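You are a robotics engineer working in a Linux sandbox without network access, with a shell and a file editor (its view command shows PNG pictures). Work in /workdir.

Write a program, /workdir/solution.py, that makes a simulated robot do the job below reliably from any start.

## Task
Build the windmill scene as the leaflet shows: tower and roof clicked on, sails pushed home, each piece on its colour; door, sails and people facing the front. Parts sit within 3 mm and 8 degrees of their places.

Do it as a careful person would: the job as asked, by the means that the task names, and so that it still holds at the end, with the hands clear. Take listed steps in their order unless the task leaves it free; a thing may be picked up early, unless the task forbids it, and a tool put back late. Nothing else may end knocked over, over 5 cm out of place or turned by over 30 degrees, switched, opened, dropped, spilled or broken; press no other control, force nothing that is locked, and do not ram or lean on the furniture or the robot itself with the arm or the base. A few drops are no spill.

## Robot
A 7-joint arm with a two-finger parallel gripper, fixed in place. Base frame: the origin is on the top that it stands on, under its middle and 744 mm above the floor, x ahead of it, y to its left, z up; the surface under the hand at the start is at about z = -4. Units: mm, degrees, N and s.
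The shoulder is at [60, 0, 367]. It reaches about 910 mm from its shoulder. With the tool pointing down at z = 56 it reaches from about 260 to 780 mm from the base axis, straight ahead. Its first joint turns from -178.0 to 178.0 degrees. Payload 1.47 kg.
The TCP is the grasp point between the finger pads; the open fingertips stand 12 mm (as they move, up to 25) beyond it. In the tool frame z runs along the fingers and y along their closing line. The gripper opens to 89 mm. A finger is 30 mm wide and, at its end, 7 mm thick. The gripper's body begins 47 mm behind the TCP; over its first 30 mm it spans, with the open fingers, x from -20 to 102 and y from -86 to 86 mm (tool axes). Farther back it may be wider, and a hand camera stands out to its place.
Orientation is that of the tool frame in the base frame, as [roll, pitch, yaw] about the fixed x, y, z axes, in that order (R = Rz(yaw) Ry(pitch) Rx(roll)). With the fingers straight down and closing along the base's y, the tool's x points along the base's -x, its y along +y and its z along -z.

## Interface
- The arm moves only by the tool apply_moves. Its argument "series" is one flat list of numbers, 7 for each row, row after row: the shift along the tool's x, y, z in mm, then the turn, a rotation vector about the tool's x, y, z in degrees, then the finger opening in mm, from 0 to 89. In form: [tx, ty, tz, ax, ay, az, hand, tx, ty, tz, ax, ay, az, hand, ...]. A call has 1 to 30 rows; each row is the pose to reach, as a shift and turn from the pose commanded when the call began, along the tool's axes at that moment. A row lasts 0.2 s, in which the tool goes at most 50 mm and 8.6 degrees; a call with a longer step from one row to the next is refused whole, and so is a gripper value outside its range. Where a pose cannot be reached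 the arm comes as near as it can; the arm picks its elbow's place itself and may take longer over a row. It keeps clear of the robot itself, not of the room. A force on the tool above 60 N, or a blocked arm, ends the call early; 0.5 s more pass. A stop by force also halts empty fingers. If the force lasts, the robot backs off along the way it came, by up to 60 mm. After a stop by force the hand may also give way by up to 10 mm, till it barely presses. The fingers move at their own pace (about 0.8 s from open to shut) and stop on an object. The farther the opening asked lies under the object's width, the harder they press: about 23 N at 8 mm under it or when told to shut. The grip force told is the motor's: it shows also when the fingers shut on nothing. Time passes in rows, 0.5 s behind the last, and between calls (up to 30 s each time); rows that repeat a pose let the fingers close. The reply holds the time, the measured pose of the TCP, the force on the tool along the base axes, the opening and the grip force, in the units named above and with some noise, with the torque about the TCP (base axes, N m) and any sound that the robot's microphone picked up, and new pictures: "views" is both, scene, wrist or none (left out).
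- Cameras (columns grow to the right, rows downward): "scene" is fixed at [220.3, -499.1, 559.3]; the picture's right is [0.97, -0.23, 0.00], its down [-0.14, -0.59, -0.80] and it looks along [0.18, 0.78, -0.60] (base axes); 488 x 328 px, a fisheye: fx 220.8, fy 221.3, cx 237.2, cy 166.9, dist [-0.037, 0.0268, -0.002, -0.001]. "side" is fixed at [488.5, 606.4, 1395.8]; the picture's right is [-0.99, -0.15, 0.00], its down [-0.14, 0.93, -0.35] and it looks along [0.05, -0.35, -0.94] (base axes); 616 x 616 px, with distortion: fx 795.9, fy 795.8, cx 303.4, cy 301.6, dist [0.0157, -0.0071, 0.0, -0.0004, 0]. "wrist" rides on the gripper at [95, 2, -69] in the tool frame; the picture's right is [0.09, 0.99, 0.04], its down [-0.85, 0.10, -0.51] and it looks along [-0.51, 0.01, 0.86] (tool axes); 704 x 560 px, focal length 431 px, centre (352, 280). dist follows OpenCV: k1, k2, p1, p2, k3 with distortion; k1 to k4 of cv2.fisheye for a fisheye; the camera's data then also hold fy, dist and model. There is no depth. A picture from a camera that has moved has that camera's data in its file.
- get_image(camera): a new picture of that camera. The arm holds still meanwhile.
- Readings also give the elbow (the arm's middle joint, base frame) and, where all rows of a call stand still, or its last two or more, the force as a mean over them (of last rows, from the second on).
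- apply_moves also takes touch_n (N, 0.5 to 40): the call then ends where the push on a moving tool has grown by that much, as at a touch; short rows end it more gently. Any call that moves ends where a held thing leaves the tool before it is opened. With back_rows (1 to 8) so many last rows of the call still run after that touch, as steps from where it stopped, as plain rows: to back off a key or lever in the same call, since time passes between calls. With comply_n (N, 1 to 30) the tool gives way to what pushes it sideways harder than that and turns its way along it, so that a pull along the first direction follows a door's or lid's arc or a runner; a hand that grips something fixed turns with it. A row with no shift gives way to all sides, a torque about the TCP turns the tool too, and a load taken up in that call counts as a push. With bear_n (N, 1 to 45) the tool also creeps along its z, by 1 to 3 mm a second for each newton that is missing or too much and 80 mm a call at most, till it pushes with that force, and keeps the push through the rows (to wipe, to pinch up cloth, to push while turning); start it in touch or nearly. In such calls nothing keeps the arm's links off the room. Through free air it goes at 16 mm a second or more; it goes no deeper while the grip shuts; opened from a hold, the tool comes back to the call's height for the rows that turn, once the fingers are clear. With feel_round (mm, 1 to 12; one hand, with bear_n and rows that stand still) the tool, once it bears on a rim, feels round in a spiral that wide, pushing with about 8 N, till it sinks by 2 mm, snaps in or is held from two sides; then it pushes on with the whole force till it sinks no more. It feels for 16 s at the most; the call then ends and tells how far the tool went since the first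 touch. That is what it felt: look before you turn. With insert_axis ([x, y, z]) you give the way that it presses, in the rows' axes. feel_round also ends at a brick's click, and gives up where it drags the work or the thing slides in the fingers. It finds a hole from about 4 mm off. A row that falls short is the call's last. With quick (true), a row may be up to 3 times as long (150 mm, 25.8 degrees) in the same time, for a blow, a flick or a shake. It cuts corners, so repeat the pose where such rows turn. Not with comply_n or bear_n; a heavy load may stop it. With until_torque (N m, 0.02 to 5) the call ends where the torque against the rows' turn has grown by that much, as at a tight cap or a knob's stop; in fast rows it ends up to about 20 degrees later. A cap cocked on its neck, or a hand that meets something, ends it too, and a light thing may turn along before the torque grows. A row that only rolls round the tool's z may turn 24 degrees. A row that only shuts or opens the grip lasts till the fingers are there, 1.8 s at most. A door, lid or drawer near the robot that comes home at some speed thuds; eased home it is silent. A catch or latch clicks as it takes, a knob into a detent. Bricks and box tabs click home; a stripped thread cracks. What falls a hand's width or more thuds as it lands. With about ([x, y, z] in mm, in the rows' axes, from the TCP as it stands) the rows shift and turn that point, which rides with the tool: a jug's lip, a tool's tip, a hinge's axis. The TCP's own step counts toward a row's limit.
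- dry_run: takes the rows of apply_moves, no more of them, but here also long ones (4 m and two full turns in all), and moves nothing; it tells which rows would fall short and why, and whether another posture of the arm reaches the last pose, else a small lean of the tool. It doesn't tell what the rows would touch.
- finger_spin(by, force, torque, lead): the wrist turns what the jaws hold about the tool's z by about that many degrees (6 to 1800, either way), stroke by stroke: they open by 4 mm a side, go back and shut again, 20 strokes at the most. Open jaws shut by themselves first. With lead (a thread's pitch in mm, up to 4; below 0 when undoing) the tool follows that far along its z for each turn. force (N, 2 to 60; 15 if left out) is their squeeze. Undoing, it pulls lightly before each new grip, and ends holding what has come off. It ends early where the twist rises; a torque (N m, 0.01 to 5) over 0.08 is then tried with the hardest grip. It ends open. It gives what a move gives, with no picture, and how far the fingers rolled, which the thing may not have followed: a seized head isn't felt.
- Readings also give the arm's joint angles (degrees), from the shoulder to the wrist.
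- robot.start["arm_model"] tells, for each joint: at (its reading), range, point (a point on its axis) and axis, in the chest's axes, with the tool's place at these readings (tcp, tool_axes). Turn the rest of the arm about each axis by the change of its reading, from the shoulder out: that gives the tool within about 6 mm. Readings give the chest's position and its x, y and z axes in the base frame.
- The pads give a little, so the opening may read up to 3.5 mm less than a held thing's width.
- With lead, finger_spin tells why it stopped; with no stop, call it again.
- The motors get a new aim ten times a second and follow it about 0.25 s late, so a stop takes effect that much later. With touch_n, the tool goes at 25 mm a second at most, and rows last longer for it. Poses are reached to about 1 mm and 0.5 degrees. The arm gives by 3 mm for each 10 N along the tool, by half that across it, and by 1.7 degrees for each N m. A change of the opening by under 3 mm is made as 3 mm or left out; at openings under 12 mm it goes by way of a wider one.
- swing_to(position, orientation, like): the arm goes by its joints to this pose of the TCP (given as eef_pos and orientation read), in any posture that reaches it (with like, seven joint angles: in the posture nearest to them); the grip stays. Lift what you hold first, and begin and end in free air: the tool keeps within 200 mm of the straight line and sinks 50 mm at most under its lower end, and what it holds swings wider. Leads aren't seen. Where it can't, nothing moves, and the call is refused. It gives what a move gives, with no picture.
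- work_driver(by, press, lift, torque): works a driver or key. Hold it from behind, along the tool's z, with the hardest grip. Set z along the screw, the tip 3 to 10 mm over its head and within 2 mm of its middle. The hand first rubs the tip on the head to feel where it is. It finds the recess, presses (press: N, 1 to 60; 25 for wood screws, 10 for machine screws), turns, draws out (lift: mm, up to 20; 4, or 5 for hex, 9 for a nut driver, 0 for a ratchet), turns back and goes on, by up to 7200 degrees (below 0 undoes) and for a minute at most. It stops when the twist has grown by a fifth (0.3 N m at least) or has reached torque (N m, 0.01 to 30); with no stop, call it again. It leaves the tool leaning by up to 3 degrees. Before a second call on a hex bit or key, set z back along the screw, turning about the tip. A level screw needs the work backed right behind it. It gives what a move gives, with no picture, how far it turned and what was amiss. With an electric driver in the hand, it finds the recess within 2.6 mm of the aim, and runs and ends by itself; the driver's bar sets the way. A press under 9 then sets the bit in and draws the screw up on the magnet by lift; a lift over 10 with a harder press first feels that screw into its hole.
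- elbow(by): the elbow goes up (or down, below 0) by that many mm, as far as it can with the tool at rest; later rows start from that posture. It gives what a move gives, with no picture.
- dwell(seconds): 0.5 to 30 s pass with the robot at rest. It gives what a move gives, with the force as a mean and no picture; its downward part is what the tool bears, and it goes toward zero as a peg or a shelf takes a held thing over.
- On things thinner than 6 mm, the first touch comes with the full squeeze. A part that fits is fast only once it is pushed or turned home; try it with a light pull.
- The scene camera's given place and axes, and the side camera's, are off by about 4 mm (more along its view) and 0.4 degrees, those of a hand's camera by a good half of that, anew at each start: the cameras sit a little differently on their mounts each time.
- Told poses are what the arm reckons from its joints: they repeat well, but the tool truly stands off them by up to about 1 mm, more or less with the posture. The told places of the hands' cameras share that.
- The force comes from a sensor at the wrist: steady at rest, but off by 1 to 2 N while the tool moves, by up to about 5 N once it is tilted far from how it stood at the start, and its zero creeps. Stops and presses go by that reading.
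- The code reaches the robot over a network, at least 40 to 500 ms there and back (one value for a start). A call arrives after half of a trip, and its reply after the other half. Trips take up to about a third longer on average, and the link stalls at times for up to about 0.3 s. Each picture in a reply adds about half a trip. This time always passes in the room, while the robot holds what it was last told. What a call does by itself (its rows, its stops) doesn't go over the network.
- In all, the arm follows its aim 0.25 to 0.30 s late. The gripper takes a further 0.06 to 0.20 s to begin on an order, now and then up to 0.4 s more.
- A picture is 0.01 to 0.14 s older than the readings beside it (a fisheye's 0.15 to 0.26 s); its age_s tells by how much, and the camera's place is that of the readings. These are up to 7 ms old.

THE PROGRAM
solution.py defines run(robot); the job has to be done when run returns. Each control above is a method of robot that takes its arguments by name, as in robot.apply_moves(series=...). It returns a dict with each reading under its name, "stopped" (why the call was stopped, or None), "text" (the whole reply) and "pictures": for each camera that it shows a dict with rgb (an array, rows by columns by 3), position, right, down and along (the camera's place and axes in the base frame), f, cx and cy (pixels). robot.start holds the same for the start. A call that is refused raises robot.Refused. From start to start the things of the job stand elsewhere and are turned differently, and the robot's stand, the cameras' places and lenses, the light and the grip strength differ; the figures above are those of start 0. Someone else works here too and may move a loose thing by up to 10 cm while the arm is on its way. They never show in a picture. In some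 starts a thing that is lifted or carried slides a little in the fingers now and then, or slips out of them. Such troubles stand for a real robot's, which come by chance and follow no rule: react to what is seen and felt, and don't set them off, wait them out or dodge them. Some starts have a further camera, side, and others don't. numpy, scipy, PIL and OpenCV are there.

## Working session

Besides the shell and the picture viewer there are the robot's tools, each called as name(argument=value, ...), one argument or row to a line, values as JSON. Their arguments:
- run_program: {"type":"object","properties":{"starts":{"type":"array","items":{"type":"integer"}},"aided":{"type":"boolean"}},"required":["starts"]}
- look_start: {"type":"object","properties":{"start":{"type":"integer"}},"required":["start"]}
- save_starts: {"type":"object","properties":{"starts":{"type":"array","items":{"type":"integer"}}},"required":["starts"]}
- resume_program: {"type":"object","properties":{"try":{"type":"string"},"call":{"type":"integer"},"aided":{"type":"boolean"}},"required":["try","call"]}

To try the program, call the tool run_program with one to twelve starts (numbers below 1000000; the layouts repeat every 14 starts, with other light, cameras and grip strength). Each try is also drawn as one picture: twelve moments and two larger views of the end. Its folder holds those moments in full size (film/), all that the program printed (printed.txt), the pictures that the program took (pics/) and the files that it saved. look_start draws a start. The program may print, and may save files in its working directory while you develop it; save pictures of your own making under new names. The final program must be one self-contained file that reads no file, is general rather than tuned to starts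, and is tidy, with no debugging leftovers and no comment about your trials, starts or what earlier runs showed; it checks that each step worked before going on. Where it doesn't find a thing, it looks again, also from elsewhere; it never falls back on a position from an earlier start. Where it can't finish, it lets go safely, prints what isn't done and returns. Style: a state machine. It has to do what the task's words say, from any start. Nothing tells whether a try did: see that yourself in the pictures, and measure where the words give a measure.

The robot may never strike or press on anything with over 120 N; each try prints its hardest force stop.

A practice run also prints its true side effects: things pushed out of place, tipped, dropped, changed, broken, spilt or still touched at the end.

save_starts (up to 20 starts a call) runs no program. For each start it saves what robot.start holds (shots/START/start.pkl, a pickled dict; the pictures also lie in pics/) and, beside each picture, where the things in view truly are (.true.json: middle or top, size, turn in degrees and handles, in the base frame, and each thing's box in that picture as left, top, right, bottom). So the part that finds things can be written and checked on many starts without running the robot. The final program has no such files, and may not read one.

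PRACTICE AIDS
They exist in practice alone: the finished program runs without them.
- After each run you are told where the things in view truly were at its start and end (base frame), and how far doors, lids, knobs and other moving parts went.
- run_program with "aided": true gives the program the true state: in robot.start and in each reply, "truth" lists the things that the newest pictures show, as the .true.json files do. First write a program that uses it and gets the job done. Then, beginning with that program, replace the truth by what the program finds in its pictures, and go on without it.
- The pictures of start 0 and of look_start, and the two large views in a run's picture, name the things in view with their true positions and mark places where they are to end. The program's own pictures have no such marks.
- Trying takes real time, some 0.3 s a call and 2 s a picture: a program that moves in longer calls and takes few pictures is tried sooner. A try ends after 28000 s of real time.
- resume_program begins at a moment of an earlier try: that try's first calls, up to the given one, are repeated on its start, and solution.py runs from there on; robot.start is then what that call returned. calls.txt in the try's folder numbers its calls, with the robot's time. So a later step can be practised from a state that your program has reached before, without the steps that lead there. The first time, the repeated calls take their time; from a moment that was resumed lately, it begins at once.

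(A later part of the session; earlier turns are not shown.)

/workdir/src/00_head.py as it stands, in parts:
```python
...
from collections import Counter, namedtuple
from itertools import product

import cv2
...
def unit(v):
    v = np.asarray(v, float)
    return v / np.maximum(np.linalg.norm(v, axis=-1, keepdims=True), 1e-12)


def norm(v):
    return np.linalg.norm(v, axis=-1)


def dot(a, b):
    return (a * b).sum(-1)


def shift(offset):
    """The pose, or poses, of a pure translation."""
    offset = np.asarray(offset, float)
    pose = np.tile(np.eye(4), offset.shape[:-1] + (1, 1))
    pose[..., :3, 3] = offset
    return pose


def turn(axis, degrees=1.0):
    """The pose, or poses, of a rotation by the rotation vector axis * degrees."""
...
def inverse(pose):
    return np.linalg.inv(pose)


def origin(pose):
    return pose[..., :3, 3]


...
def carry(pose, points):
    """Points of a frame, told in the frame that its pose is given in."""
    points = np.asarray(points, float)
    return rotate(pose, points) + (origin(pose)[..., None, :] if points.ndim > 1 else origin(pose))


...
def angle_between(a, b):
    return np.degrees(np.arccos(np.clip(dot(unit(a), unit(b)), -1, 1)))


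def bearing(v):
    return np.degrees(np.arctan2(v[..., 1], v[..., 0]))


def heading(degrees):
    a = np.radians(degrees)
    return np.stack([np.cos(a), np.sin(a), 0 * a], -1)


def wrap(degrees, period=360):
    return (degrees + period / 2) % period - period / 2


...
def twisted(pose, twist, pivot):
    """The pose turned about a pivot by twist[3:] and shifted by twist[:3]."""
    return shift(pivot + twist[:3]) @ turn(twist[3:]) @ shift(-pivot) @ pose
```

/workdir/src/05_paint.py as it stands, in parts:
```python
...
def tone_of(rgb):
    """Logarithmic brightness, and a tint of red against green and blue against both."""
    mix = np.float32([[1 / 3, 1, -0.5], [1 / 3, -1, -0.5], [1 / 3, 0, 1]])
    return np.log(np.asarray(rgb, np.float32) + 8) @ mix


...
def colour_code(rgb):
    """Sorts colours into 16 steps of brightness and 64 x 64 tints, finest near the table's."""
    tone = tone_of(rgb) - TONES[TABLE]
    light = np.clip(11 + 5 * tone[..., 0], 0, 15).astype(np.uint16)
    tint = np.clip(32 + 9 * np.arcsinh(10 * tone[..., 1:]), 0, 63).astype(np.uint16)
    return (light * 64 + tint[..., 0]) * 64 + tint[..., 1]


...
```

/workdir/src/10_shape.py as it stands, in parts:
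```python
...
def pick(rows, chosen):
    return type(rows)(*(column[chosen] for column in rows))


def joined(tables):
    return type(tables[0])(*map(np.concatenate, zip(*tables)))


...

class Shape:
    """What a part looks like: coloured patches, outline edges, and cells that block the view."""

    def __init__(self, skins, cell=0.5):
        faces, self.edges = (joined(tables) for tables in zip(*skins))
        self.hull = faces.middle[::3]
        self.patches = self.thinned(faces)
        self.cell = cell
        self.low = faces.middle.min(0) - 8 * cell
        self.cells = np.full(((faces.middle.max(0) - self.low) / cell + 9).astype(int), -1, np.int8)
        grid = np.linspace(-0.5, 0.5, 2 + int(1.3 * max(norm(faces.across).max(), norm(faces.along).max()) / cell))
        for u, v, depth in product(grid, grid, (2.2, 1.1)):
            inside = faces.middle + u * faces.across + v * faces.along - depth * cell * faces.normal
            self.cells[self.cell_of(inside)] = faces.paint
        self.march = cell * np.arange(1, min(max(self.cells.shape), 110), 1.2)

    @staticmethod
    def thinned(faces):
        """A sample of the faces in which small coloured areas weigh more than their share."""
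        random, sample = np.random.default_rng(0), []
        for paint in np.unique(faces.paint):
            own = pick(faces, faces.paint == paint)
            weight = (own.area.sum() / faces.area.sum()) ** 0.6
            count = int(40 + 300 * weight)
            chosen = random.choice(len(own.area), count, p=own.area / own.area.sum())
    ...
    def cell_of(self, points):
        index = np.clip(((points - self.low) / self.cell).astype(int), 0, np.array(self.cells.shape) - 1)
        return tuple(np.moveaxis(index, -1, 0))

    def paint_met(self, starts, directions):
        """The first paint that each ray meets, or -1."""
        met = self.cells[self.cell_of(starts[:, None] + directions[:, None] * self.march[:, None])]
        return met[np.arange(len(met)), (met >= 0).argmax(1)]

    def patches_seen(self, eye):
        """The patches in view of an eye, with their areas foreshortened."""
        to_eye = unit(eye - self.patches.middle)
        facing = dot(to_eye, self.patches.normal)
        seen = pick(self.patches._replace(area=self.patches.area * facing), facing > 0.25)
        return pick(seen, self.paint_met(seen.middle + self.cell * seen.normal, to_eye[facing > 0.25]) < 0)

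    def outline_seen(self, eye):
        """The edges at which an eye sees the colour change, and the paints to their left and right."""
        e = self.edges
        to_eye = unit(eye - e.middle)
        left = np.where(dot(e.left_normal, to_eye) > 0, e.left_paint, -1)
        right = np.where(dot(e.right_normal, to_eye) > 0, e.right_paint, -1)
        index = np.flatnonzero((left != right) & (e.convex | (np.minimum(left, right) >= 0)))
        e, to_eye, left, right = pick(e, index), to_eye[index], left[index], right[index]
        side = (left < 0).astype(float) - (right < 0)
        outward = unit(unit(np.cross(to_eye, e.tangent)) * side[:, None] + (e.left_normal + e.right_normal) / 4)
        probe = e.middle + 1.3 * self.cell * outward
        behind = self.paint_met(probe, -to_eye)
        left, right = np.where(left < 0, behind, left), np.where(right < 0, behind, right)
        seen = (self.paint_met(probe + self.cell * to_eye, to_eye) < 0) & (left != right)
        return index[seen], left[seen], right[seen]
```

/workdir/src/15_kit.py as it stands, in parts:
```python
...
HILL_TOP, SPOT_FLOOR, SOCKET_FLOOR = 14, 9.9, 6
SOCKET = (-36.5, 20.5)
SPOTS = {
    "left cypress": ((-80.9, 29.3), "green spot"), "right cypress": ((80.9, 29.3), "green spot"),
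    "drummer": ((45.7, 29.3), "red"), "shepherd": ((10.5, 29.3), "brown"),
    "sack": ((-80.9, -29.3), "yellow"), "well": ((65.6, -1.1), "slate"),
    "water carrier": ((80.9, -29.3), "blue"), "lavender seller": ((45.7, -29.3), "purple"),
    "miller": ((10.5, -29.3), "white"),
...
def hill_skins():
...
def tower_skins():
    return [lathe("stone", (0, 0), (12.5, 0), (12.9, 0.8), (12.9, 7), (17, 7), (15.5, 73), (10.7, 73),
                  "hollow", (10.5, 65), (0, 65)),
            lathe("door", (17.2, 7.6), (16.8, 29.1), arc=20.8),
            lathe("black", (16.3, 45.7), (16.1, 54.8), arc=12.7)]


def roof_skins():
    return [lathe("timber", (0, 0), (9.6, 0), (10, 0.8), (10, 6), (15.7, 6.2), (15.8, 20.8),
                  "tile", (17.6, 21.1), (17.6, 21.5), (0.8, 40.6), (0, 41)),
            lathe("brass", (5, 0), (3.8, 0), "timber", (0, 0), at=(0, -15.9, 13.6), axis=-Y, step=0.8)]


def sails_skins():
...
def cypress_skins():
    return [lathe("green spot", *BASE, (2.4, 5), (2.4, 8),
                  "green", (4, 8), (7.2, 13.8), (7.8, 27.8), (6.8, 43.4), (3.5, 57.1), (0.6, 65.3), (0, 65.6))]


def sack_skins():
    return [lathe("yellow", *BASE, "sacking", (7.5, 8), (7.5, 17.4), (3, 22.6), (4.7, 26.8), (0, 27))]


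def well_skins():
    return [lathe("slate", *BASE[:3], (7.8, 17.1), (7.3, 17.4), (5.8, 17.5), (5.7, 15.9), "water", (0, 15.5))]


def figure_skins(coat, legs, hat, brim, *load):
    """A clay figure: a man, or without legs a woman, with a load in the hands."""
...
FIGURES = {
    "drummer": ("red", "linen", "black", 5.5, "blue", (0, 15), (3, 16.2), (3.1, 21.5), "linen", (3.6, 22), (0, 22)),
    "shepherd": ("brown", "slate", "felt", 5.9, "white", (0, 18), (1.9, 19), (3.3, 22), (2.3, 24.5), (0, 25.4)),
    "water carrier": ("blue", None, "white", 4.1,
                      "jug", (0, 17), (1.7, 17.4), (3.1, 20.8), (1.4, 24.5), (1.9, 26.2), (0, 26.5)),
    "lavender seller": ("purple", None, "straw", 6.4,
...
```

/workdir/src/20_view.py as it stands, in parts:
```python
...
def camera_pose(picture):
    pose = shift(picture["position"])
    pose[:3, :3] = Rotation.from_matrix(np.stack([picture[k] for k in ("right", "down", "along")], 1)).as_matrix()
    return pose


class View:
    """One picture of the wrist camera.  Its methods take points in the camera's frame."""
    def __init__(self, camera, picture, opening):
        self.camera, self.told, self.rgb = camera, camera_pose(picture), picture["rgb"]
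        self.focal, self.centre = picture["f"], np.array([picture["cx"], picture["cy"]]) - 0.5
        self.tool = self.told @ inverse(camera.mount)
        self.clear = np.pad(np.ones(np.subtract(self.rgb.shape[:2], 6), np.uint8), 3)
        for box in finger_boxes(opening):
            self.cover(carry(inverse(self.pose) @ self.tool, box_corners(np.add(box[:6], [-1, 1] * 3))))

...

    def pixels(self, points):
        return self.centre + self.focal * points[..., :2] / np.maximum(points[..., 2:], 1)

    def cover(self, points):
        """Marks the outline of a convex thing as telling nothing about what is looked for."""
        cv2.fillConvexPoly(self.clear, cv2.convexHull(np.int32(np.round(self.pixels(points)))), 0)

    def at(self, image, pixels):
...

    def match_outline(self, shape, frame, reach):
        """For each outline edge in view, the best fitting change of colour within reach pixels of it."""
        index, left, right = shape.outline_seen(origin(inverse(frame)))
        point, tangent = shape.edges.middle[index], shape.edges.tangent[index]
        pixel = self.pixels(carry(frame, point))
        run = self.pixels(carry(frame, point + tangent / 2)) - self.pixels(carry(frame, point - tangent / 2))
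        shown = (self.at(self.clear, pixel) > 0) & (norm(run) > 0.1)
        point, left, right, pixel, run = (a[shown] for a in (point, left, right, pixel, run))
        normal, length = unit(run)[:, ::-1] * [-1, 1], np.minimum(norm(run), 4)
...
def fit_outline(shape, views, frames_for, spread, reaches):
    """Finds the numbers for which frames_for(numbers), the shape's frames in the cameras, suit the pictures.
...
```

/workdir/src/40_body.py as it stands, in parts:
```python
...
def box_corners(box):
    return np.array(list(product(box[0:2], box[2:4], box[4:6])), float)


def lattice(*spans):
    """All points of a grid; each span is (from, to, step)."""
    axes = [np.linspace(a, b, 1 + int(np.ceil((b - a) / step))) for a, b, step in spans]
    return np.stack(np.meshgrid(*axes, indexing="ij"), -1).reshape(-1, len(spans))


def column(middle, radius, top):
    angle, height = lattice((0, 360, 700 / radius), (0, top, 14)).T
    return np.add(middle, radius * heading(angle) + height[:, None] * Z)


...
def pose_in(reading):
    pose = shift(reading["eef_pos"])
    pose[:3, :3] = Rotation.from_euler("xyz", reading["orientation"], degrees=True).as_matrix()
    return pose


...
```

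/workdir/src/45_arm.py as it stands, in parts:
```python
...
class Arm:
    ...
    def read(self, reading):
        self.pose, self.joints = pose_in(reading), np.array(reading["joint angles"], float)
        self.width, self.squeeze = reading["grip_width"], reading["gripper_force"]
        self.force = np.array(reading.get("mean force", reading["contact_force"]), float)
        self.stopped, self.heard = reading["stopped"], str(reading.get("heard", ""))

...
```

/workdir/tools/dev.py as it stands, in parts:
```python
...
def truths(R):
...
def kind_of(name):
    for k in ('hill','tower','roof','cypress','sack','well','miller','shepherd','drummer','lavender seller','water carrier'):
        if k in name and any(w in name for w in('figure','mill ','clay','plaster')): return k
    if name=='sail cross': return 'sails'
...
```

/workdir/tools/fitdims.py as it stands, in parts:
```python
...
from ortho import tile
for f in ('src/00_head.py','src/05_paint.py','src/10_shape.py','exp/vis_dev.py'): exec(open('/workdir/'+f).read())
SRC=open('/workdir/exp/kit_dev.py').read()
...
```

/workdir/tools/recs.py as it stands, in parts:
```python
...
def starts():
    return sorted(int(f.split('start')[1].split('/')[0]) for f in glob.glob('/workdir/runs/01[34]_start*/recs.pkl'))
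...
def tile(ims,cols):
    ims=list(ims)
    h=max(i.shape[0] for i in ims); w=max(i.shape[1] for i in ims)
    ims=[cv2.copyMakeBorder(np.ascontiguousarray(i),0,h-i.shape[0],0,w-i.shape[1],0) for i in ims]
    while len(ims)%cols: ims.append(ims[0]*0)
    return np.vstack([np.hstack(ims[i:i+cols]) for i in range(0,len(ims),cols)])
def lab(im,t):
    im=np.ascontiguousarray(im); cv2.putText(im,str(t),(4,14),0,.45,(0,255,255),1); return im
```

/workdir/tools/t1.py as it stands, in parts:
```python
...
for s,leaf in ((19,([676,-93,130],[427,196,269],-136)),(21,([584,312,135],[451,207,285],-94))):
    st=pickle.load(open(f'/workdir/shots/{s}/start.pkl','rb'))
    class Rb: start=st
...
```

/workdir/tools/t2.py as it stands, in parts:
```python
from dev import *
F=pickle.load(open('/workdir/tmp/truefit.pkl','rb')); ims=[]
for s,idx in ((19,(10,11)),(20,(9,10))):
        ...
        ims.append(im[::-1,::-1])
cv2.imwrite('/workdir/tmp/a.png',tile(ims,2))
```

```bash
cd /workdir; python - <<'EOF'
s=open('src/00_head.py').read()
s=s.replace("from itertools import product\n","from copy import copy\nfrom functools import cached_property\nfrom itertools import product\n")
s=s.replace('''    return shift(pivot + twist[:3]) @ turn(twist[3:]) @ shift(-pivot) @ pose
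''','''    return shift(pivot + twist[..., :3]) @ turn(twist[..., 3:]) @ shift(-pivot) @ pose


def tilt_of(pose):
    return angle_between(pose[..., :3, 2], Z)


def lattice(*spans):
    """All points of a grid; each span is (from, to, step)."""
    axes = [np.linspace(a, b, 1 + int(np.ceil((b - a) / step))) for a, b, step in spans]
    return np.stack(np.meshgrid(*axes, indexing="ij"), -1).reshape(-1, len(spans))
''')
open('src/00_head.py','w').write(s)
s=open('src/40_body.py').read()
a=s.index('def lattice'); b=s.index('def column'); s=s[:a]+s[b:]
open('src/40_body.py','w').write(s)
s=open('src/10_shape.py').read()
a=s.index('class Shape:'); b=s.index('    @staticmethod')
s=s[:a]+'''def globe(count):
    """Directions spread evenly all round."""
    z = (1 - (2 * np.arange(count) + 1) / count)[:, None]
    return heading(137.508 * np.arange(count)) * np.sqrt(1 - z * z) + z * Z


SIGHTS = globe(150)


class Shape:
    """What a thing looks like above the depth it is sunk to: coloured patches, edges, and cells that block the view."""

    def __init__(self, skins, scale, sunk=-1):
        faces, edges = (joined(tables) for tables in zip(*skins))
        faces = faces._replace(middle=scale * faces.middle, across=scale * faces.across, along=scale * faces.along)
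        edges = edges._replace(middle=scale * edges.middle, tangent=scale * edges.tangent)
        self.edges = pick(edges, edges.middle[:, 2] > scale * sunk)
        self.patches = self.thinned(pick(faces, faces.middle[:, 2] > scale * sunk))
        self.pieces = [scale * piece.middle[(piece.middle @ SIGHTS.T).argmax(0)] for piece, _ in skins]
        self.hull = faces.middle[np.unique(np.round(faces.middle / 3), axis=0, return_index=True)[1]]
        self.cell = cell = scale / 2
        self.low = faces.middle.min(0) - 8 * cell
        self.cells = np.full(((faces.middle.max(0) - self.low) / cell + 9).astype(int), -1, np.int8)
        grid = np.linspace(-0.5, 0.5, 2 + int(1.3 * max(norm(faces.across).max(), norm(faces.along).max()) / cell))
        for u, v, depth in product(grid, grid, (2.2, 1.1)):
            inside = faces.middle + u * faces.across + v * faces.along - depth * cell * faces.normal
            self.cells[self.cell_of(inside)] = faces.paint
        self.march = cell * np.arange(1, min(max(self.cells.shape), 110), 1.2)

'''+s[b:]
a=s.index('    def patches_seen'); b=s.index('    def outline_seen')
s=s[:a]+'''    def patches_seen(self, eye, patches):
        """Those of the patches that an eye sees, with their areas foreshortened."""
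        to_eye = unit(eye - patches.middle)
        facing = dot(to_eye, patches.normal)
        seen = pick(patches._replace(area=patches.area * facing), facing > 0.2)
        return pick(seen, self.paint_met(seen.middle + self.cell * seen.normal, to_eye[facing > 0.2]) < 0)

    @cached_property
    def samples(self):
        """For each of the sights, the places and paints of some patches that are in view from there."""
        random, places, paints = np.random.default_rng(0), [], []
        for sight in SIGHTS:
            seen = self.patches_seen(1e4 * sight, self.patches)
            share = np.cumsum(seen.area) / seen.area.sum()
            chosen = np.searchsorted(share, (random.permutation(90) + 0.5) / 90)
            places.append(seen.middle[chosen])
            paints.append(seen.paint[chosen])
        return np.float32(places), np.array(paints)

'''+s[b:]
open('src/10_shape.py','w').write(s)

open('src/15_kit.py','a').write('''

class Kind:
    """A sort of part.  It is described in kit units and keeps its measures in mm.

    paint, middle: its main paint, and the height at which that is looked for
    tilts: the ways it can rest; period: the turn after which it looks the same, 0 if it is round
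    sunk: how deep it goes into its seat; holds: how far down the fingertips may reach, best first
    marks: the paint of its back, then the paints that only its front has
    """

    def __init__(self, scale, skins, paint, middle, tilts, period, sunk, holds=(), marks=()):
        self.shape, self.seated = Shape(skins, scale), Shape(skins, scale, sunk) if sunk else None
        self.paint, self.marks = PAINT[paint], [PAINT[mark] for mark in marks]
        self.middle, self.sunk, self.holds = scale * middle * Z, scale * sunk, scale * np.array(holds)
        self.period, self.hull = period, self.shape.hull
        self.height, self.radius = self.hull[:, 2].max(), norm(self.hull[:, :2]).max()
        self.rests = [self.resting(tilt) for tilt in tilts]

    def resting(self, tilt):
        """The poses in which it rests at this tilt, with its middle over the origin."""
        step = 15 if self.period == 90 or not tilt else 45
        yaw, roll = lattice((0, 345 if tilt else 0, 15), (0, max(self.period - step, 0), step)).T
        poses = turn(Z, yaw) @ turn(Y, tilt) @ turn(Z, roll) @ shift(-self.middle)
        return shift(-carry(poses, self.hull)[..., 2].min(1)[:, None] * Z) @ poses


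def hill_kind(scale):
    return Kind(scale, hill_skins(), "plaster", HILL_TOP, [0], 360, 0)


def part_kinds(scale):
    depth = HILL_TOP - SPOT_FLOOR
    cypress = Kind(scale, cypress_skins(), "green", 30, [0, 90], 0, depth, [20, 28])
    kinds = {
        "tower": Kind(scale, tower_skins(), "stone", 38, [0, 91], 360, 6.9, [38, 46], ["stone", "door", "black"]),
        "roof": Kind(scale, roof_skins(), "tile", 25, [0, 46, 83, 131], 360, 6, [11], ["timber", "brass"]),
        "sails": Kind(scale, sails_skins(), "knob", 35, [0, 36, 160], 90, 22, [31.5, 33]),
        "left cypress": cypress, "right cypress": cypress,
        "sack": Kind(scale, sack_skins(), "sacking", 13, [0, 92], 0, depth, [8, 12]),
        "well": Kind(scale, well_skins(), "slate", 9, [0, 90], 0, depth, [8, 11]),
    }
    for name, looks in FIGURES.items():
        coat, legs, _, _, load = looks[:5]
        marks = [coat, load] if legs else [coat, load, "linen"]
        kinds[name] = Kind(scale, figure_skins(*looks), coat, 22, [0, 93], 360, depth, [20, 27], marks)
    return kinds
''')

s=open('src/20_view.py').read()
s=s.replace('''    def pixels(self, points):''','''    @cached_property
    def codes(self):
        return colour_code(cv2.GaussianBlur(np.float32(self.rgb), (0, 0), 0.8) * np.float32(self.camera.gain))

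    def pixels(self, points):''')
s=s.replace('''        cv2.fillConvexPoly(self.clear, cv2.convexHull(np.int32(np.round(self.pixels(points)))), 0)
''','''        if points[:, 2].min() > 5:
            cv2.fillConvexPoly(self.clear, cv2.convexHull(np.int32(np.round(self.pixels(points)))), 0)

    def behind(self, things):
        """This view with things, pairs of a shape and its pose, covered."""
        self.codes
        view = copy(self)
        view.clear = self.clear.copy()
        for shape, pose in things:
            for piece in shape.pieces:
                view.cover(carry(inverse(self.pose) @ pose, piece))
        view.clear = cv2.erode(view.clear, np.ones((5, 5), np.uint8))
        return view
''')
s=s.replace('''    def match_outline(self''','''    def sample(self, points, paint):
        """Whether each point is in clear view, and how like the paint it looks."""
        pixels = self.pixels(points)
        clear = self.at(self.clear, pixels)
        return clear, clear * LIKENESS[paint, self.at(self.codes, pixels)]

    def match_outline(self''')
s=s.replace('''            self.cover(carry(inverse(self.pose) @ self.tool, box_corners(np.add(box[:6], [-1, 1] * 3))))''','''            self.cover(carry(inverse(self.pose) @ self.tool, box_corners(box)))''')
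s+='''

def fit_pose(shape, views, pose, pivot, spread, reaches=(5, 3, 2)):
    """The pose near this one whose outline suits the pictures best, and the share of it that they bear out."""
    cameras = inverse(np.array([view.pose for view in views]))
    fit = fit_outline(shape, views, lambda twist: cameras @ twisted(pose, twist, pivot), spread, reaches)
    return twisted(pose, fit.numbers, pivot), fit.support


SPOKES = np.float32(heading(np.arange(0, 360, 30))[:, :2])


def resemblance(shape, views, poses):
    """How well the pictures agree with each pose, from 0 to 1: the right paints within the outline, and not round it."""
    total, weight = np.zeros(len(poses)), 0.1
    for view in views:
        frames = np.float32(inverse(view.pose) @ poses)
        sight = (np.einsum("ni,nij->nj", origin(frames), frames[:, :3, :3]) @ SIGHTS.T).argmin(1)
        places, paints = (table[sight] for table in shape.samples)
        points = carry(frames, places)
        clear, like = view.sample(points, paints)
        rim = np.arange(len(poses))[:, None], (SPOKES @ view.pixels(points).swapaxes(1, 2)).argmax(2)
        spill = view.sample(points[rim] + np.pad(7 * SPOKES, ((0, 0), (0, 1))), paints[rim])
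        total += like.mean(1) * (1 - 0.8 * spill[1].sum(1) / (spill[0].sum(1) + 1))
        weight = weight + clear.mean(1)
    return total / weight


def climb(shape, views, poses, middle, jitter, rounds=5):
    """Searches at random round the best of some poses.  Gives the best pose found and its resemblance."""
    random = np.random.default_rng(0)
    for size in 0.65 ** np.arange(rounds):
        best = np.resize(poses[np.argsort(-resemblance(shape, views, poses))[:6]], (90, 4, 4))
        twists = size * np.multiply(jitter, random.normal(size=(90, 6))) * (np.arange(90) >= 6)[:, None]
        poses = twisted(best, twists, carry(best, middle))
    scores = resemblance(shape, views, poses)
    return poses[scores.argmax()], scores.max()


def front_evidence(kind, views, poses):
    """For each pose, how far the pictures show the marks of the front just where they would be."""
    patches = pick(kind.shape.patches, np.isin(kind.shape.patches.paint, kind.marks[1:]))
    evidence = np.zeros((len(poses), len(views)))
    for (row, pose), (column, view) in product(enumerate(poses), enumerate(views)):
        frame = inverse(view.pose) @ pose
        seen = kind.shape.patches_seen(origin(inverse(frame)), patches)
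        clear, like = view.sample(carry(frame, seen.middle), seen.paint)
        plain = view.sample(carry(frame, seen.middle), kind.marks[0])[1]
        evidence[row, column] = seen.area @ (like * like / (like + plain + 0.05) - 0.35 * clear) / patches.area.sum()
    return evidence
'''
open('src/20_view.py','w').write(s)
EOF
cat > src/30_scene.py <<'EOF'

# ---------------------------------------------------------------- the scene

NOMINAL_SCALE = 1.72
STEP = 5
PLAN = np.float32(lattice((-300, 1000, STEP), (-800, 1000, STEP), (0, 0, 1)).reshape(261, 361, 3))


class Camera:
    """The wrist camera, and what was learnt about the error of its mount and its colour cast."""

    def __init__(self, start):
        self.mount = inverse(pose_in(start)) @ camera_pose(start["pictures"]["wrist"])
        self.fix, self.gain = np.eye(4), np.ones(3)

    def balance(self, views, place):
        """Takes the commonest tint round a place for the table's."""
        colours = []
        for view in views:
            pixels = view.pixels(carry(inverse(view.pose), PLAN[norm(PLAN - place * [1, 1, 0]) < 400]))
            colours.append(view.at(cv2.blur(view.rgb, (5, 5)), pixels)[view.at(view.clear, pixels) > 0])
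        colours = np.vstack(colours)
        colours = colours[::1 + len(colours) // 800]
        tint = tone_of(colours)[:, 1:]
        alike = norm(tint[:, None] - tint) < 0.035
        votes = alike.sum(1) * np.exp(-0.5 * (norm(tint - TONES[TABLE, 1:]) / 0.2) ** 2)
        self.gain = COLOURS["table"] / colours[alike[votes.argmax()]].mean(0)


class Part:
    """One part of the kit: where it belongs on its host, and where it is, if that is known."""

    def __init__(self, name, kind, host=None, seat=None):
        self.name, self.kind, self.host, self.seat = name, kind, host, seat
        self.pose, self.front_seen, self.seated, self.secured = None, False, False, False

    @property
    def shape(self):
        return self.kind.seated if self.seated else self.kind.shape

    @property
    def middle(self):
        return carry(self.pose, self.kind.middle)

    @property
    def points(self):
        return carry(self.pose, self.kind.hull)


def blurred(plan, width):
    return cv2.GaussianBlur(np.float32(plan), (0, 0), width / STEP)


def opened(plan, cells):
    return cv2.morphologyEx(np.uint8(plan), cv2.MORPH_OPEN, np.ones((cells, cells), np.uint8)) > 0


def tally(views, points, paint):
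    """In how many views each point is seen, and in how many it looks like the paint."""
    return np.sum([view.sample(np.float32(carry(inverse(view.pose), points)), paint) for view in views], 0)


def showing(views, point):
    return [view for view in views if view.at(view.clear, view.pixels(carry(inverse(view.pose), point + 12 * SIGHTS))).any()]


class Scene:
    """What the pictures have told about the table, the hill and the parts."""

    def __init__(self, camera):
        self.camera, self.scale, self.table = camera, NOMINAL_SCALE, 0.0
        self.hill, self.parts = Part("hill", hill_kind(NOMINAL_SCALE)), []
        self.zone = norm(PLAN) < 900
        self.walls = self.clutter = np.zeros((0, 3))

    def known(self, but=None):
        return [part for part in (self.hill, *self.parts) if part.pose is not None and part is not but]

    def over_hill(self, points, margin=0):
        if self.hill.pose is None:
            return np.zeros(np.shape(points)[:-1], bool)
        return (abs(carry(inverse(self.hill.pose), points)) < self.hill.kind.hull.max(0) + margin)[..., :2].all(-1)

    def ground(self, points):
        """The height of what a loose thing rests on at these places."""
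        return self.table + HILL_TOP * self.scale * self.over_hill(points)

    def unhidden(self, views, part, place):
        """The views of a place, with the other parts that stand before it covered."""
        others = [other for other in self.known(part) if other is not self.hill]
        return showing([view.behind((other.shape, other.pose) for other in others if part is self.hill
                                    or norm(other.middle - origin(view.pose)) < norm(place - origin(view.pose)))
                        for view in showing(views, place)], place)

    def search(self, part, views):
        """The pose, anywhere in view, that looks most like a part, and its resemblance."""
        kind, found = part.kind, [(None, 0)]
        ground = PLAN + self.ground(PLAN)[..., None] * Z
        size = 60 if part is self.hill else min(kind.radius, 30) / 2 if kind.period != 90 else 5
        twins = np.array([other.middle for other in self.known(part) if other.kind is kind] + [1e4 * Z])
        for rests in kind.rests:
            seen, like = tally(views, ground + carry(rests, kind.middle).min(0), kind.paint)
            share = like / (seen + 0.3)
            contrast = (blurred(share, size) - blurred(share, 3 * size)) * self.zone
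            contrast *= contrast == cv2.dilate(contrast, np.ones((7, 7), np.uint8))
            for cell in np.argsort(-contrast, axis=None)[:4]:
                place = ground.reshape(-1, 3)[cell]
                if contrast.flat[cell] > max(0.03, 0.3 * contrast.max()):
                    pose, score = climb(kind.shape, self.unhidden(views, part, place), shift(place) @ rests,
                                        kind.middle, [size, size, 3, 2, 2, 8])
                    if norm(twins - carry(pose, kind.middle)).min() > 25:
                        found.append((pose, score))
        return max(found, key=lambda entry: entry[1])

    def measure_hill(self, views, reaches):
        """Finds the hill's pose and size together with the error of the camera's mount."""
        views = self.unhidden(views, self.hill, self.hill.middle)
        told = np.array([view.told for view in views])
        pose = shift(origin(self.hill.pose)) @ turn(Z, bearing(self.hill.pose[:3, 0]))

        def unpacked(numbers):
            return shift(numbers[:3]) @ pose @ turn(Z, numbers[3]), 1 + numbers[4] / 100, shift(numbers[5:8]) @ turn(numbers[8:])

        def frames_for(numbers):
            hill, stretch, fix = unpacked(numbers)
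            return inverse(told @ fix) @ hill @ np.diag([stretch, stretch, stretch, 1])

        fit = fit_outline(self.hill.shape, views, frames_for, [9, 9, 6, 5, 6, 1.5, 1.5, 3, 0.2, 0.2, 0.2], reaches)
        self.hill.pose, stretch, self.camera.fix = unpacked(fit.numbers)
        self.scale, self.table = self.scale * stretch, self.hill.pose[2, 3]
        self.hill.kind = hill_kind(self.scale)
        return fit.support

    def map_table(self, views):
        """Finds the table top.  Where it ends at the back stands the leaflet, which leans, or else the fence."""
        ground = PLAN + self.table * Z
        seen, bare = tally(views, ground, TABLE)
        labels = cv2.connectedComponents(np.uint8(opened(bare > 0.4 * seen, 3) | self.over_hill(ground, 8)))[1]
        top = labels == np.bincount(labels[labels > 0]).argmax()
        middle, sides, angle = cv2.minAreaRect(PLAN[top & (norm(PLAN) < 900)][:, :2])
        back = heading(angle + 90 * (sides[0] > sides[1]))
        back *= np.sign(back[:2] @ middle)
        side = np.cross(Z, back)
        depth, lane = PLAN @ back, np.round(PLAN @ side / 10).astype(int) + 150
        ends = np.full(301, -np.inf)
        np.maximum.at(ends, lane[top], depth[top])
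        self.zone = (depth < ends[lane]) & (depth > depth[top].min()) & (norm(PLAN) > 120) & (norm(PLAN) < 1000)
        feet = [10 * (i - 150) * side + ends[i] * back for i in np.flatnonzero(ends > 0.5 * ends.max())]
        slope = (np.array(feet)[:, None] + np.arange(0, 310, 10)[:, None] * (Z + back / np.sqrt(3))).reshape(-1, 3)
        fence = lattice((-700, 700, 25), (0, 800, 25)) @ [side, Z] + (ends.max() + 10) * back
        self.walls = np.vstack([slope[(slope @ back < ends.max()) & (norm(slope[:, :2]) < 1100)], fence]) + self.table * Z

    def map_clutter(self, views):
        """Takes whatever else hides the table for something in the way."""
        self.clutter = PLAN[self.zone] + self.table * Z
        seen, bare = tally([self.without_kit(view) for view in views], PLAN + self.table * Z, TABLE)
        feet = PLAN[self.zone & opened((seen > 0) & (bare < 0.1), 3)][::2]
        self.clutter = (feet[:, None] + (self.table + np.arange(5, 51, 9))[:, None] * Z).reshape(-1, 3)
        self.carve(views)

    def without_kit(self, view):
        return view.behind((part.shape, part.pose) for part in self.known())

    def carve(self, views):
        """Nothing is in the way where the table shows through."""
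        self.clutter = self.clutter[tally(views, self.clutter, TABLE)[1] < 0.3]

    def lay_out_parts(self):
        """Lists the parts in the leaflet's order, each with its seat."""
        kinds = part_kinds(self.scale)
        tower = Part("tower", kinds["tower"], self.hill, shift(self.scale * np.r_[SOCKET, 7]))
        roof = Part("roof", kinds["roof"], tower, shift(self.scale * 67 * Z))
        sails = Part("sails", kinds["sails"], roof, shift(self.scale * np.array([0, 6.2, 13.6])) @ turn(X, 90))
        self.parts = [tower, roof, sails] + [Part(name, kinds[name], self.hill, shift(self.scale * np.r_[at, SPOT_FLOOR]))
                                             for name, (at, _) in SPOTS.items()]
EOF
cat > tools/t4.py <<'EOF'
from dev import *
F=pickle.load(open('/workdir/tmp/truefit.pkl','rb')); ims=[]
for s in (list(map(int,sys.argv[1:])) or starts()):
    R=load(s); st=pickle.load(open(f'/workdir/shots/{s}/start.pkl','rb')); cam=Camera(st); t0=time.time(); T=truths(R)
    V=[View(cam,r,r['w']) for r in R if r['tag']=='survey']; cam.balance(V,np.array(st['eef_pos']))
    S=Scene(cam); S.hill.pose,sc=S.search(S.hill,V); su=S.measure_hill(V,[16,8,4,2]); H=F[s]['objs'][0][1]
    print(s,'gain',cam.gain/F[s]['gain'],'hill %.2f %.2f'%(sc,su),origin(S.hill.pose)-origin(H),'%.3f'%(S.scale-F[s]['sc']),origin(cam.fix)-origin(F[s]['fix']),'%.1fs'%(time.time()-t0))
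    S.map_table(V); S.lay_out_parts(); line=''
    for p in S.parts:
        p.pose,sc=S.search(p,V)
        d=min(norm((p.middle-t['centre'])[:2]) for t in T if kind_of(t['name'])==p.name.replace('left ','').replace('right ','')) if p.pose is not None else -1
        line+=' %s %.2f/%.0f/%.0f%s'%(p.name[:4],sc,d,tilt_of(p.pose) if d>=0 else -1,'!!' if d>14 or d<0 else '')
    S.map_clutter(V)
    print('  ',line,'%.1fs'%(time.time()-t0),len(S.walls),len(S.clutter))
    im=np.zeros((261,361,3),np.uint8); im[S.zone]=(60,110,60)
    for pts,col in ((S.walls,(255,120,0)),(S.clutter,(0,0,255)),(np.vstack([p.points for p in S.known()]),(0,255,255))):
        pts=pts[np.argsort(pts[:,2])]; i=np.int32((pts[:,:2]+[300,800])/5+.5); ok=(i>=0).all(1)&(i<[261,361]).all(1); im[tuple(i[ok].T)]=(np.array(col)*(.4+.6*pts[ok,2:]/pts[:,2].max()))
    for t in T:
        if kind_of(t['name']) is None: b=cv2.boxPoints((t['centre'][:2],t['size'][:2],t['yaw'])); cv2.polylines(im,[np.int32((b[:,::-1]+[800,300])/5)],True,(255,255,255))
    ims.append(lab(im[::-1,::-1],s))
cv2.imwrite('/workdir/tmp/a.png',tile(ims,4))
EOF
cd tools; python t4.py
```

```text
Traceback (most recent call last):
  File "/workdir/tools/t4.py", line 6, in <module>
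    S=Scene(cam); S.hill.pose,sc=S.search(S.hill,V); su=S.measure_hill(V,[16,8,4,2]); H=F[s]['objs'][0][1]
                                 ~~~~~~~~^^^^^^^^^^
  File "/workdir/src/30_scene.py", line 109, in search
    pose, score = climb(kind.shape, self.unhidden(views, part, place), shift(place) @ rests,
                  ~~~~~^^^^^^^^^^^^^^^^^^^^^^^^^^^^^^^^^^^^^^^^^^^^^^^^^^^^^^^^^^^^^^^^^^^^^
  File "/workdir/src/20_view.py", line 154, in climb
    best = np.resize(poses[np.argsort(-resemblance(shape, views, poses))[:6]], (90, 4, 4))
                                       ~~~~~~~~~~~^^^^^^^^^^^^^^^^^^^^^
  File "/workdir/src/20_view.py", line 140, in resemblance
    places, paints = (table[sight] for table in shape.samples)
                                                ^^^^^^^^^^^^^
  File "/workdir/src/10_shape.py", line 140, in samples
    places.append(seen.middle[chosen])
                  ~~~~~~~~~~~^^^^^^^^
IndexError: index 0 is out of bounds for axis 0 with size 0
```

View /workdir/tmp/a.png

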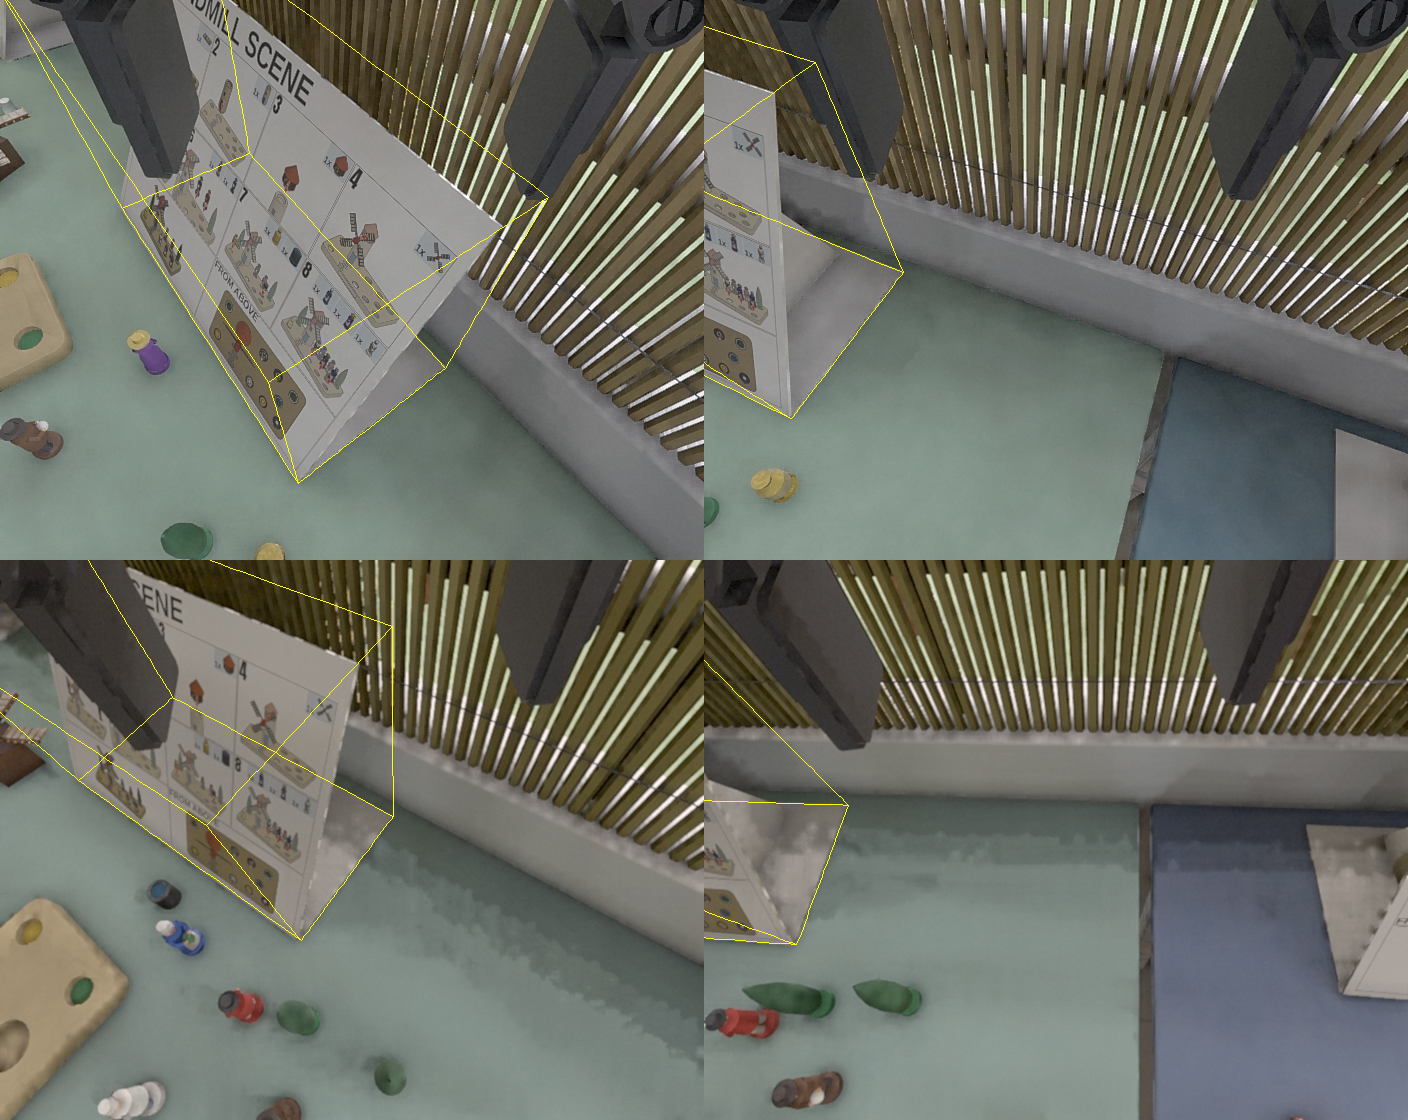

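```bash
cd /workdir; python - <<'EOF'
s=open('src/10_shape.py').read()
s=s.replace('''            seen = self.patches_seen(1e4 * sight, self.patches)
''','''            seen = self.patches_seen(1e4 * sight, self.patches)
            seen = seen if len(seen.area) else self.patches
''')
open('src/10_shape.py','w').write(s)
EOF
cd tools; python t4.py
```

```text
14 gain [1.05 1.04 1.05] hill 0.54 0.03 [-922.83  -70.14   -1.43] -0.030 [-0.11 -2.82  3.14] 1.6sTraceback (most recent call last):
  File "/workdir/tools/t4.py", line 8, in <module>
    S.map_table(V); S.lay_out_parts(); line=''
    ~~~~~~~~~~~^^^
  File "/workdir/src/30_scene.py", line 140, in map_table
    middle, sides, angle = cv2.minAreaRect(PLAN[top & (norm(PLAN) < 900)][:, :2])
                           ~~~~~~~~~~~~~~~^^^^^^^^^^^^^^^^^^^^^^^^^^^^^^^^^^^^^^^
cv2.error: OpenCV(4.12.0) /io/opencv/modules/imgproc/src/convhull.cpp:143: error: (-215:Assertion failed) total >= 0 && (depth == CV_32F || depth == CV_32S) in function 'convexHull'
```

```bash
cd /workdir; python - <<'EOF'
s=open('src/20_view.py').read()
s=s.replace("total, weight = np.zeros(len(poses)), 0.1","total, weight = np.zeros((2, len(poses)))").replace("weight = weight + clear.mean(1)","weight += clear.mean(1)").replace("return total / weight","return total / np.maximum(weight, 0.6)")
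open('src/20_view.py','w').write(s)
s=open('src/30_scene.py').read()
s=s.replace('''    def measure_hill(self''','''    def find_hill(self, views):
        """Looks for the hill wherever there is table round about.  Tells whether it is there."""
        seen, bare = tally(views, PLAN + self.table * Z, TABLE)
        self.zone = blurred(bare > 0.4 * seen, 120) > 0.2
        self.hill.pose, score = self.search(self.hill, views)
        return score

    def measure_hill(self''')
open('src/30_scene.py','w').write(s)
s=open('tools/t4.py').read()
s=s.replace("S.hill.pose,sc=S.search(S.hill,V);","sc=S.find_hill(V);")
open('tools/t4.py','w').write(s)
EOF
cd tools; python t4.py
```

```text
14 gain [1.05 1.04 1.05] hill 0.50 0.17 [ -1.89 -17.73  -2.26] -0.066 [30.15 -2.26  0.86] 1.7sTraceback (most recent call last):
  File "/workdir/tools/t4.py", line 8, in <module>
    S.map_table(V); S.lay_out_parts(); line=''
    ~~~~~~~~~~~^^^
  File "/workdir/src/30_scene.py", line 147, in map_table
    middle, sides, angle = cv2.minAreaRect(PLAN[top & (norm(PLAN) < 900)][:, :2])
                           ~~~~~~~~~~~~~~~^^^^^^^^^^^^^^^^^^^^^^^^^^^^^^^^^^^^^^^
cv2.error: OpenCV(4.12.0) /io/opencv/modules/imgproc/src/convhull.cpp:143: error: (-215:Assertion failed) total >= 0 && (depth == CV_32F || depth == CV_32S) in function 'convexHull'
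```

```bash
cd /workdir; python - <<'EOF'
s=open('src/20_view.py').read()
a=s.index('def climb'); b=s.index('def front_evidence')
s=s[:a]+'''def climb(shape, views, poses, middle, jitter):
    """Improves the best of some poses by ever smaller random steps.  Gives the best found, and its resemblance."""
    random, scores = np.random.default_rng(0), resemblance(shape, views, poses)
    for count, size in ((8, 1), (8, 0.8), (5, 0.6), (3, 0.45), (2, 0.3), (1, 0.2)):
        best = np.resize(poses[np.argsort(-scores)[:count]], (120 // count, count, 4, 4))
        twists = size * np.multiply(jitter, random.normal(size=best.shape[:2] + (6,)))
        twists[0] = 0
        tried = twisted(best, twists, carry(best, middle))
        scores = resemblance(shape, views, tried.reshape(-1, 4, 4)).reshape(-1, count)
        poses, scores = tried[scores.argmax(0), np.arange(count)], scores.max(0)
    return poses[0], scores[0]


'''+s[b:]
open('src/20_view.py','w').write(s)
s=open('src/30_scene.py').read()
s=s.replace("cv2.minAreaRect(PLAN[top & (norm(PLAN) < 900)][:, :2])","cv2.minAreaRect(PLAN[top & (norm(PLAN) < 900), :2])")
s=s.replace("size = 60 if","size = 40 if").replace("[size, size, 3, 2, 2, 8])","[size / 2, size / 2, 2, 12 / size, 12 / size, 3 + 40 / size])")
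open('src/30_scene.py','w').write(s)
s=open('tools/t4.py').read()
s=s.replace("sc=S.find_hill(V);","sc=S.find_hill(V); H=F[s]['objs'][0][1]; print(origin(S.hill.pose)-origin(H),wrap(bearing(S.hill.pose[:3,0])-bearing(H[:3,0])).round(),end=' ');")
open('tools/t4.py','w').write(s)
EOF
cd tools; python t4.py
```

```text
[-11.3  -11.73   1.13] 6.0 14 gain [1.05 1.04 1.05] hill 0.58 0.75 [-0.71  0.22  1.38] -0.001 [-1.18 -1.23 -0.94] 1.6s
    towe 0.87/5/92 roof 0.90/3/2 sail 0.64/3/4 left 0.81/2/2 righ 0.76/1/1 drum 0.52/2/2 shep 0.82/2/2 sack 0.73/1/3 well 0.60/1/0 wate 0.83/2/1 lave 0.77/3/1 mill 0.74/1/1 8.0s 4033 2314
[-20.06 522.59   5.04] 148.0 15 gain [1.09 1.08 1.09] hill 0.85 0.04 [-21.41 531.49   9.43] 0.382 [ 1.02 -2.73  2.91] 1.6s
    towe 0.62/18/92!! roof 0.60/8/46 sail 0.34/398/158!! left 0.63/2/3 righ 0.47/24/4!! drum 0.41/2/91 shep 0.72/747/92!! sack 0.59/302/4!! well 0.58/608/87!! wate 0.56/1/6 lave 0.46/327/5!! mill 0.72/656/4!! 7.8s 4573 34416
[111.42 514.92   6.32] -25.0 16 gain [1.02 1.02 1.02] hill 0.52 0.04 [111.88 516.53  11.23] 0.016 [-1.65 -0.15  6.79] 1.5s
    towe 0.82/4/91 roof 0.76/8/44 sail 0.64/2/2 left 0.86/5/5 righ 0.84/10/5 drum 0.56/2/2 shep 0.76/5/3 sack 0.72/374/93!! well 0.73/395/91!! wate 0.64/4/3 lave 0.64/15/2!! mill 0.77/2/4 7.0s 4278 24249
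[-216.69  512.35   10.18] -111.0 17 gain [1.13 1.13 1.14] hill 0.62 0.06 [-214.67  515.65   13.06] 0.067 [0.92 0.23 0.52] 1.6s
    towe 0.85/2/93 roof 0.80/12/1 sail 0.58/18/38!! left 0.84/1/4 righ 0.79/3/3 drum 0.51/4/1 shep 0.62/9/1 sack 0.71/1/2 well 0.61/579/91!! wate 0.58/8/4 lave 0.79/12/3 mill 0.76/4/1 7.6s 3989 32859
[ -1.86 850.9    6.97] -31.0 18 gain [0.98 0.98 0.99] hill 0.64 0.04 [ -3.56 841.95  -6.56] -0.358 [-0.78  1.23 -1.58] 1.5s
    towe 0.58/27/90!! roof 0.75/6/45 sail 0.46/17/36!! left 0.74/3/4 righ 0.60/3/4 drum 0.43/949/89!! shep 0.63/704/90!! sack 0.70/1/7 well 0.69/906/90!! wate 0.52/649/94!! lave 0.61/3/3 mill 0.64/870/92!! 9.0s 4262 32021
[206.4  813.12   5.46] 28.0 19 gain [1.04 1.04 1.04] hill 0.76 0.04 [216.08 812.68   6.43] 0.045 [-0.32  1.19  0.93] 1.5s
    towe 0.86/6/90 roof 0.78/9/1 sail 0.67/2/3 left 0.73/1/1 righ 0.64/2/1 drum 0.51/2/1 shep 0.68/3/2 sack 0.66/0/2 well 0.54/464/90!! wate 0.60/2/3 lave 0.75/4/0 mill 0.66/1/2 7.7s 4294 17049
[25.92 11.53 -0.75] 2.0 20 gain [1.02 1.02 1.03] hill 0.49 0.21 [17.53 -1.78  3.16] -0.031 [ 6.56 11.35  5.93] 1.8s
    towe 0.75/8/90 roof 0.68/10/1 sail 0.43/247/163!! left 0.77/2/2 righ 0.74/2/0 drum 0.46/2/2 shep 0.58/3/1 sack 0.49/450/1!! well 0.63/1/3 wate 0.59/1/2 lave 0.63/2/3 mill 0.73/3/2 7.8s 4140 3080
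[-379.67  392.73    4.92] -37.0 21 gain [1.03 1.04 1.04] hill 0.50 0.04 [-376.83  395.97    5.52] -0.133 [ 0.99  0.53 -2.16] 1.4s
    towe 0.69/15/90!! roof 0.88/3/1 sail 0.50/10/13 left 0.87/2/1 righ 0.83/3/2 drum 0.68/2/1 shep 0.71/614/91!! sack 0.74/2/1 well 0.80/651/91!! wate 0.74/5/2 lave 0.71/3/3 mill 0.68/4/4 7.4s 4947 29844
[ 1.73 -0.41  5.08] -1.0 22 gain [0.99 0.99 0.99] hill 0.73 0.75 [ 0.16 -0.15  0.31] 0.000 [ 0.7  -0.04 -0.32] 1.7s
    towe 0.84/2/94 roof 0.89/1/2 sail 0.48/9/37 left 0.87/1/1 righ 0.81/0/1 drum 0.61/980/100!! shep 0.74/1/1 sack 0.72/0/2 well 0.79/1028/89!! wate 0.69/3/3 lave 0.72/4/3 mill 0.64/2/2 8.0s 3971 2419
[ 68.28 855.29   3.66] 180.0 23 gain [1.05 1.05 1.06] hill 0.63 0.23 [ 56.34 859.11   6.12] 0.030 [-1.    0.39  5.23] 1.4s
    towe 0.83/4/92 roof 0.78/4/1 sail 0.66/0/2 left 0.82/1/2 righ 0.72/1/3 drum 0.53/2/1 shep 0.67/479/93!! sack 0.76/608/90!! well 0.62/751/93!! wate 0.57/1/1 lave 0.64/4/1 mill 0.66/3/2 7.8s 3887 29765
[ 32.8  841.94   6.24] -173.0 24 gain [1.06 1.05 1.06] hill 0.56 0.29 [ 36.23 845.89  12.18] 0.103 [-1.71 -0.44  6.7 ] 1.4s
    towe 0.88/792/90!! roof 0.74/11/3 sail 0.58/12/4 left 0.73/5/2 righ 0.68/4/1 drum 0.38/754/91!! shep 0.71/537/93!! sack 0.68/1008/95!! well 0.71/464/90!! wate 0.40/5/2 lave 0.56/3/1 mill 0.55/289/95!! 7.0s 3912 28433
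[15.33  1.26 -3.8 ] 7.0 25 gain [1.07 1.07 1.08] hill 0.51 0.71 [-0.23  0.3   0.26] 0.000 [-0.24 -0.1  -0.48] 1.9s
    towe 0.71/3/92 roof 0.74/0/1 sail 0.50/17/38!! left 0.89/1/1 righ 0.83/3/3 drum 0.61/1/1 shep 0.69/1/3 sack 0.75/1/2 well 0.70/1/5 wate 0.67/2/1 lave 0.71/3/2 mill 0.59/340/2!! 8.4s 4464 16132
[-447.18  671.05   12.2 ] -74.0 26 gain [1.12 1.12 1.12] hill 0.69 0.08 [-436.3   653.79    4.08] 0.138 [-0.64  0.67 -1.46] 1.4s
    towe 0.74/2/90 roof 0.62/1/1 sail 0.66/6/1 left 0.56/4/1 righ 0.58/3/2 drum 0.48/1/1 shep 0.70/617/96!! sack 0.65/4/5 well 0.81/553/86!! wate 0.57/3/2 lave 0.59/2/1 mill 0.47/709/92!! 7.4s 3814 35915
[-595.5   698.58    6.34] -116.0 27 gain [0.93 0.94 0.94] hill 0.60 0.04 [-598.68  701.06   11.49] 0.042 [0.62 1.42 0.83] 1.3s
    towe 0.74/4/92 roof 0.80/5/2 sail 0.62/16/6!! left 0.79/2/1 righ 0.76/2/1 drum 0.56/1/2 shep 0.66/1/1 sack 0.70/2/5 well 0.62/600/91!! wate 0.55/1/3 lave 0.67/3/2 mill 0.57/2/1 7.3s 3962 27404
[-5.62 -3.89  5.66] -3.0 30 gain [1.02 1.02 1.03] hill 0.69 0.74 [-0.3  -0.24  0.53] -0.002 [ 0.25 -0.6  -0.16] 1.7s
    towe 0.85/2/93 roof 0.85/2/0 sail 0.70/4/4 left 0.79/0/1 righ 0.67/1/1 drum 0.62/4/1 shep 0.75/1/2 sack 0.74/1/6 well 0.69/3/6 wate 0.64/2/2 lave 0.77/3/2 mill 0.78/2/2 8.1s 3989 3257
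[ -1.37 -13.43   8.63] -8.0 31 gain [1.08 1.08 1.09] hill 0.59 0.74 [-0.19 -0.38  3.59] -0.001 [-0.6   2.06 -3.14] 1.7s
    towe 0.84/3/90 roof 0.87/2/0 sail 0.59/14/38!! left 0.83/2/1 righ 0.78/1/1 drum 0.70/2/2 shep 0.74/2/1 sack 0.71/1/2 well 0.74/1/2 wate 0.63/1/1 lave 0.76/4/3 mill 0.75/2/1 8.6s 4117 2901
```

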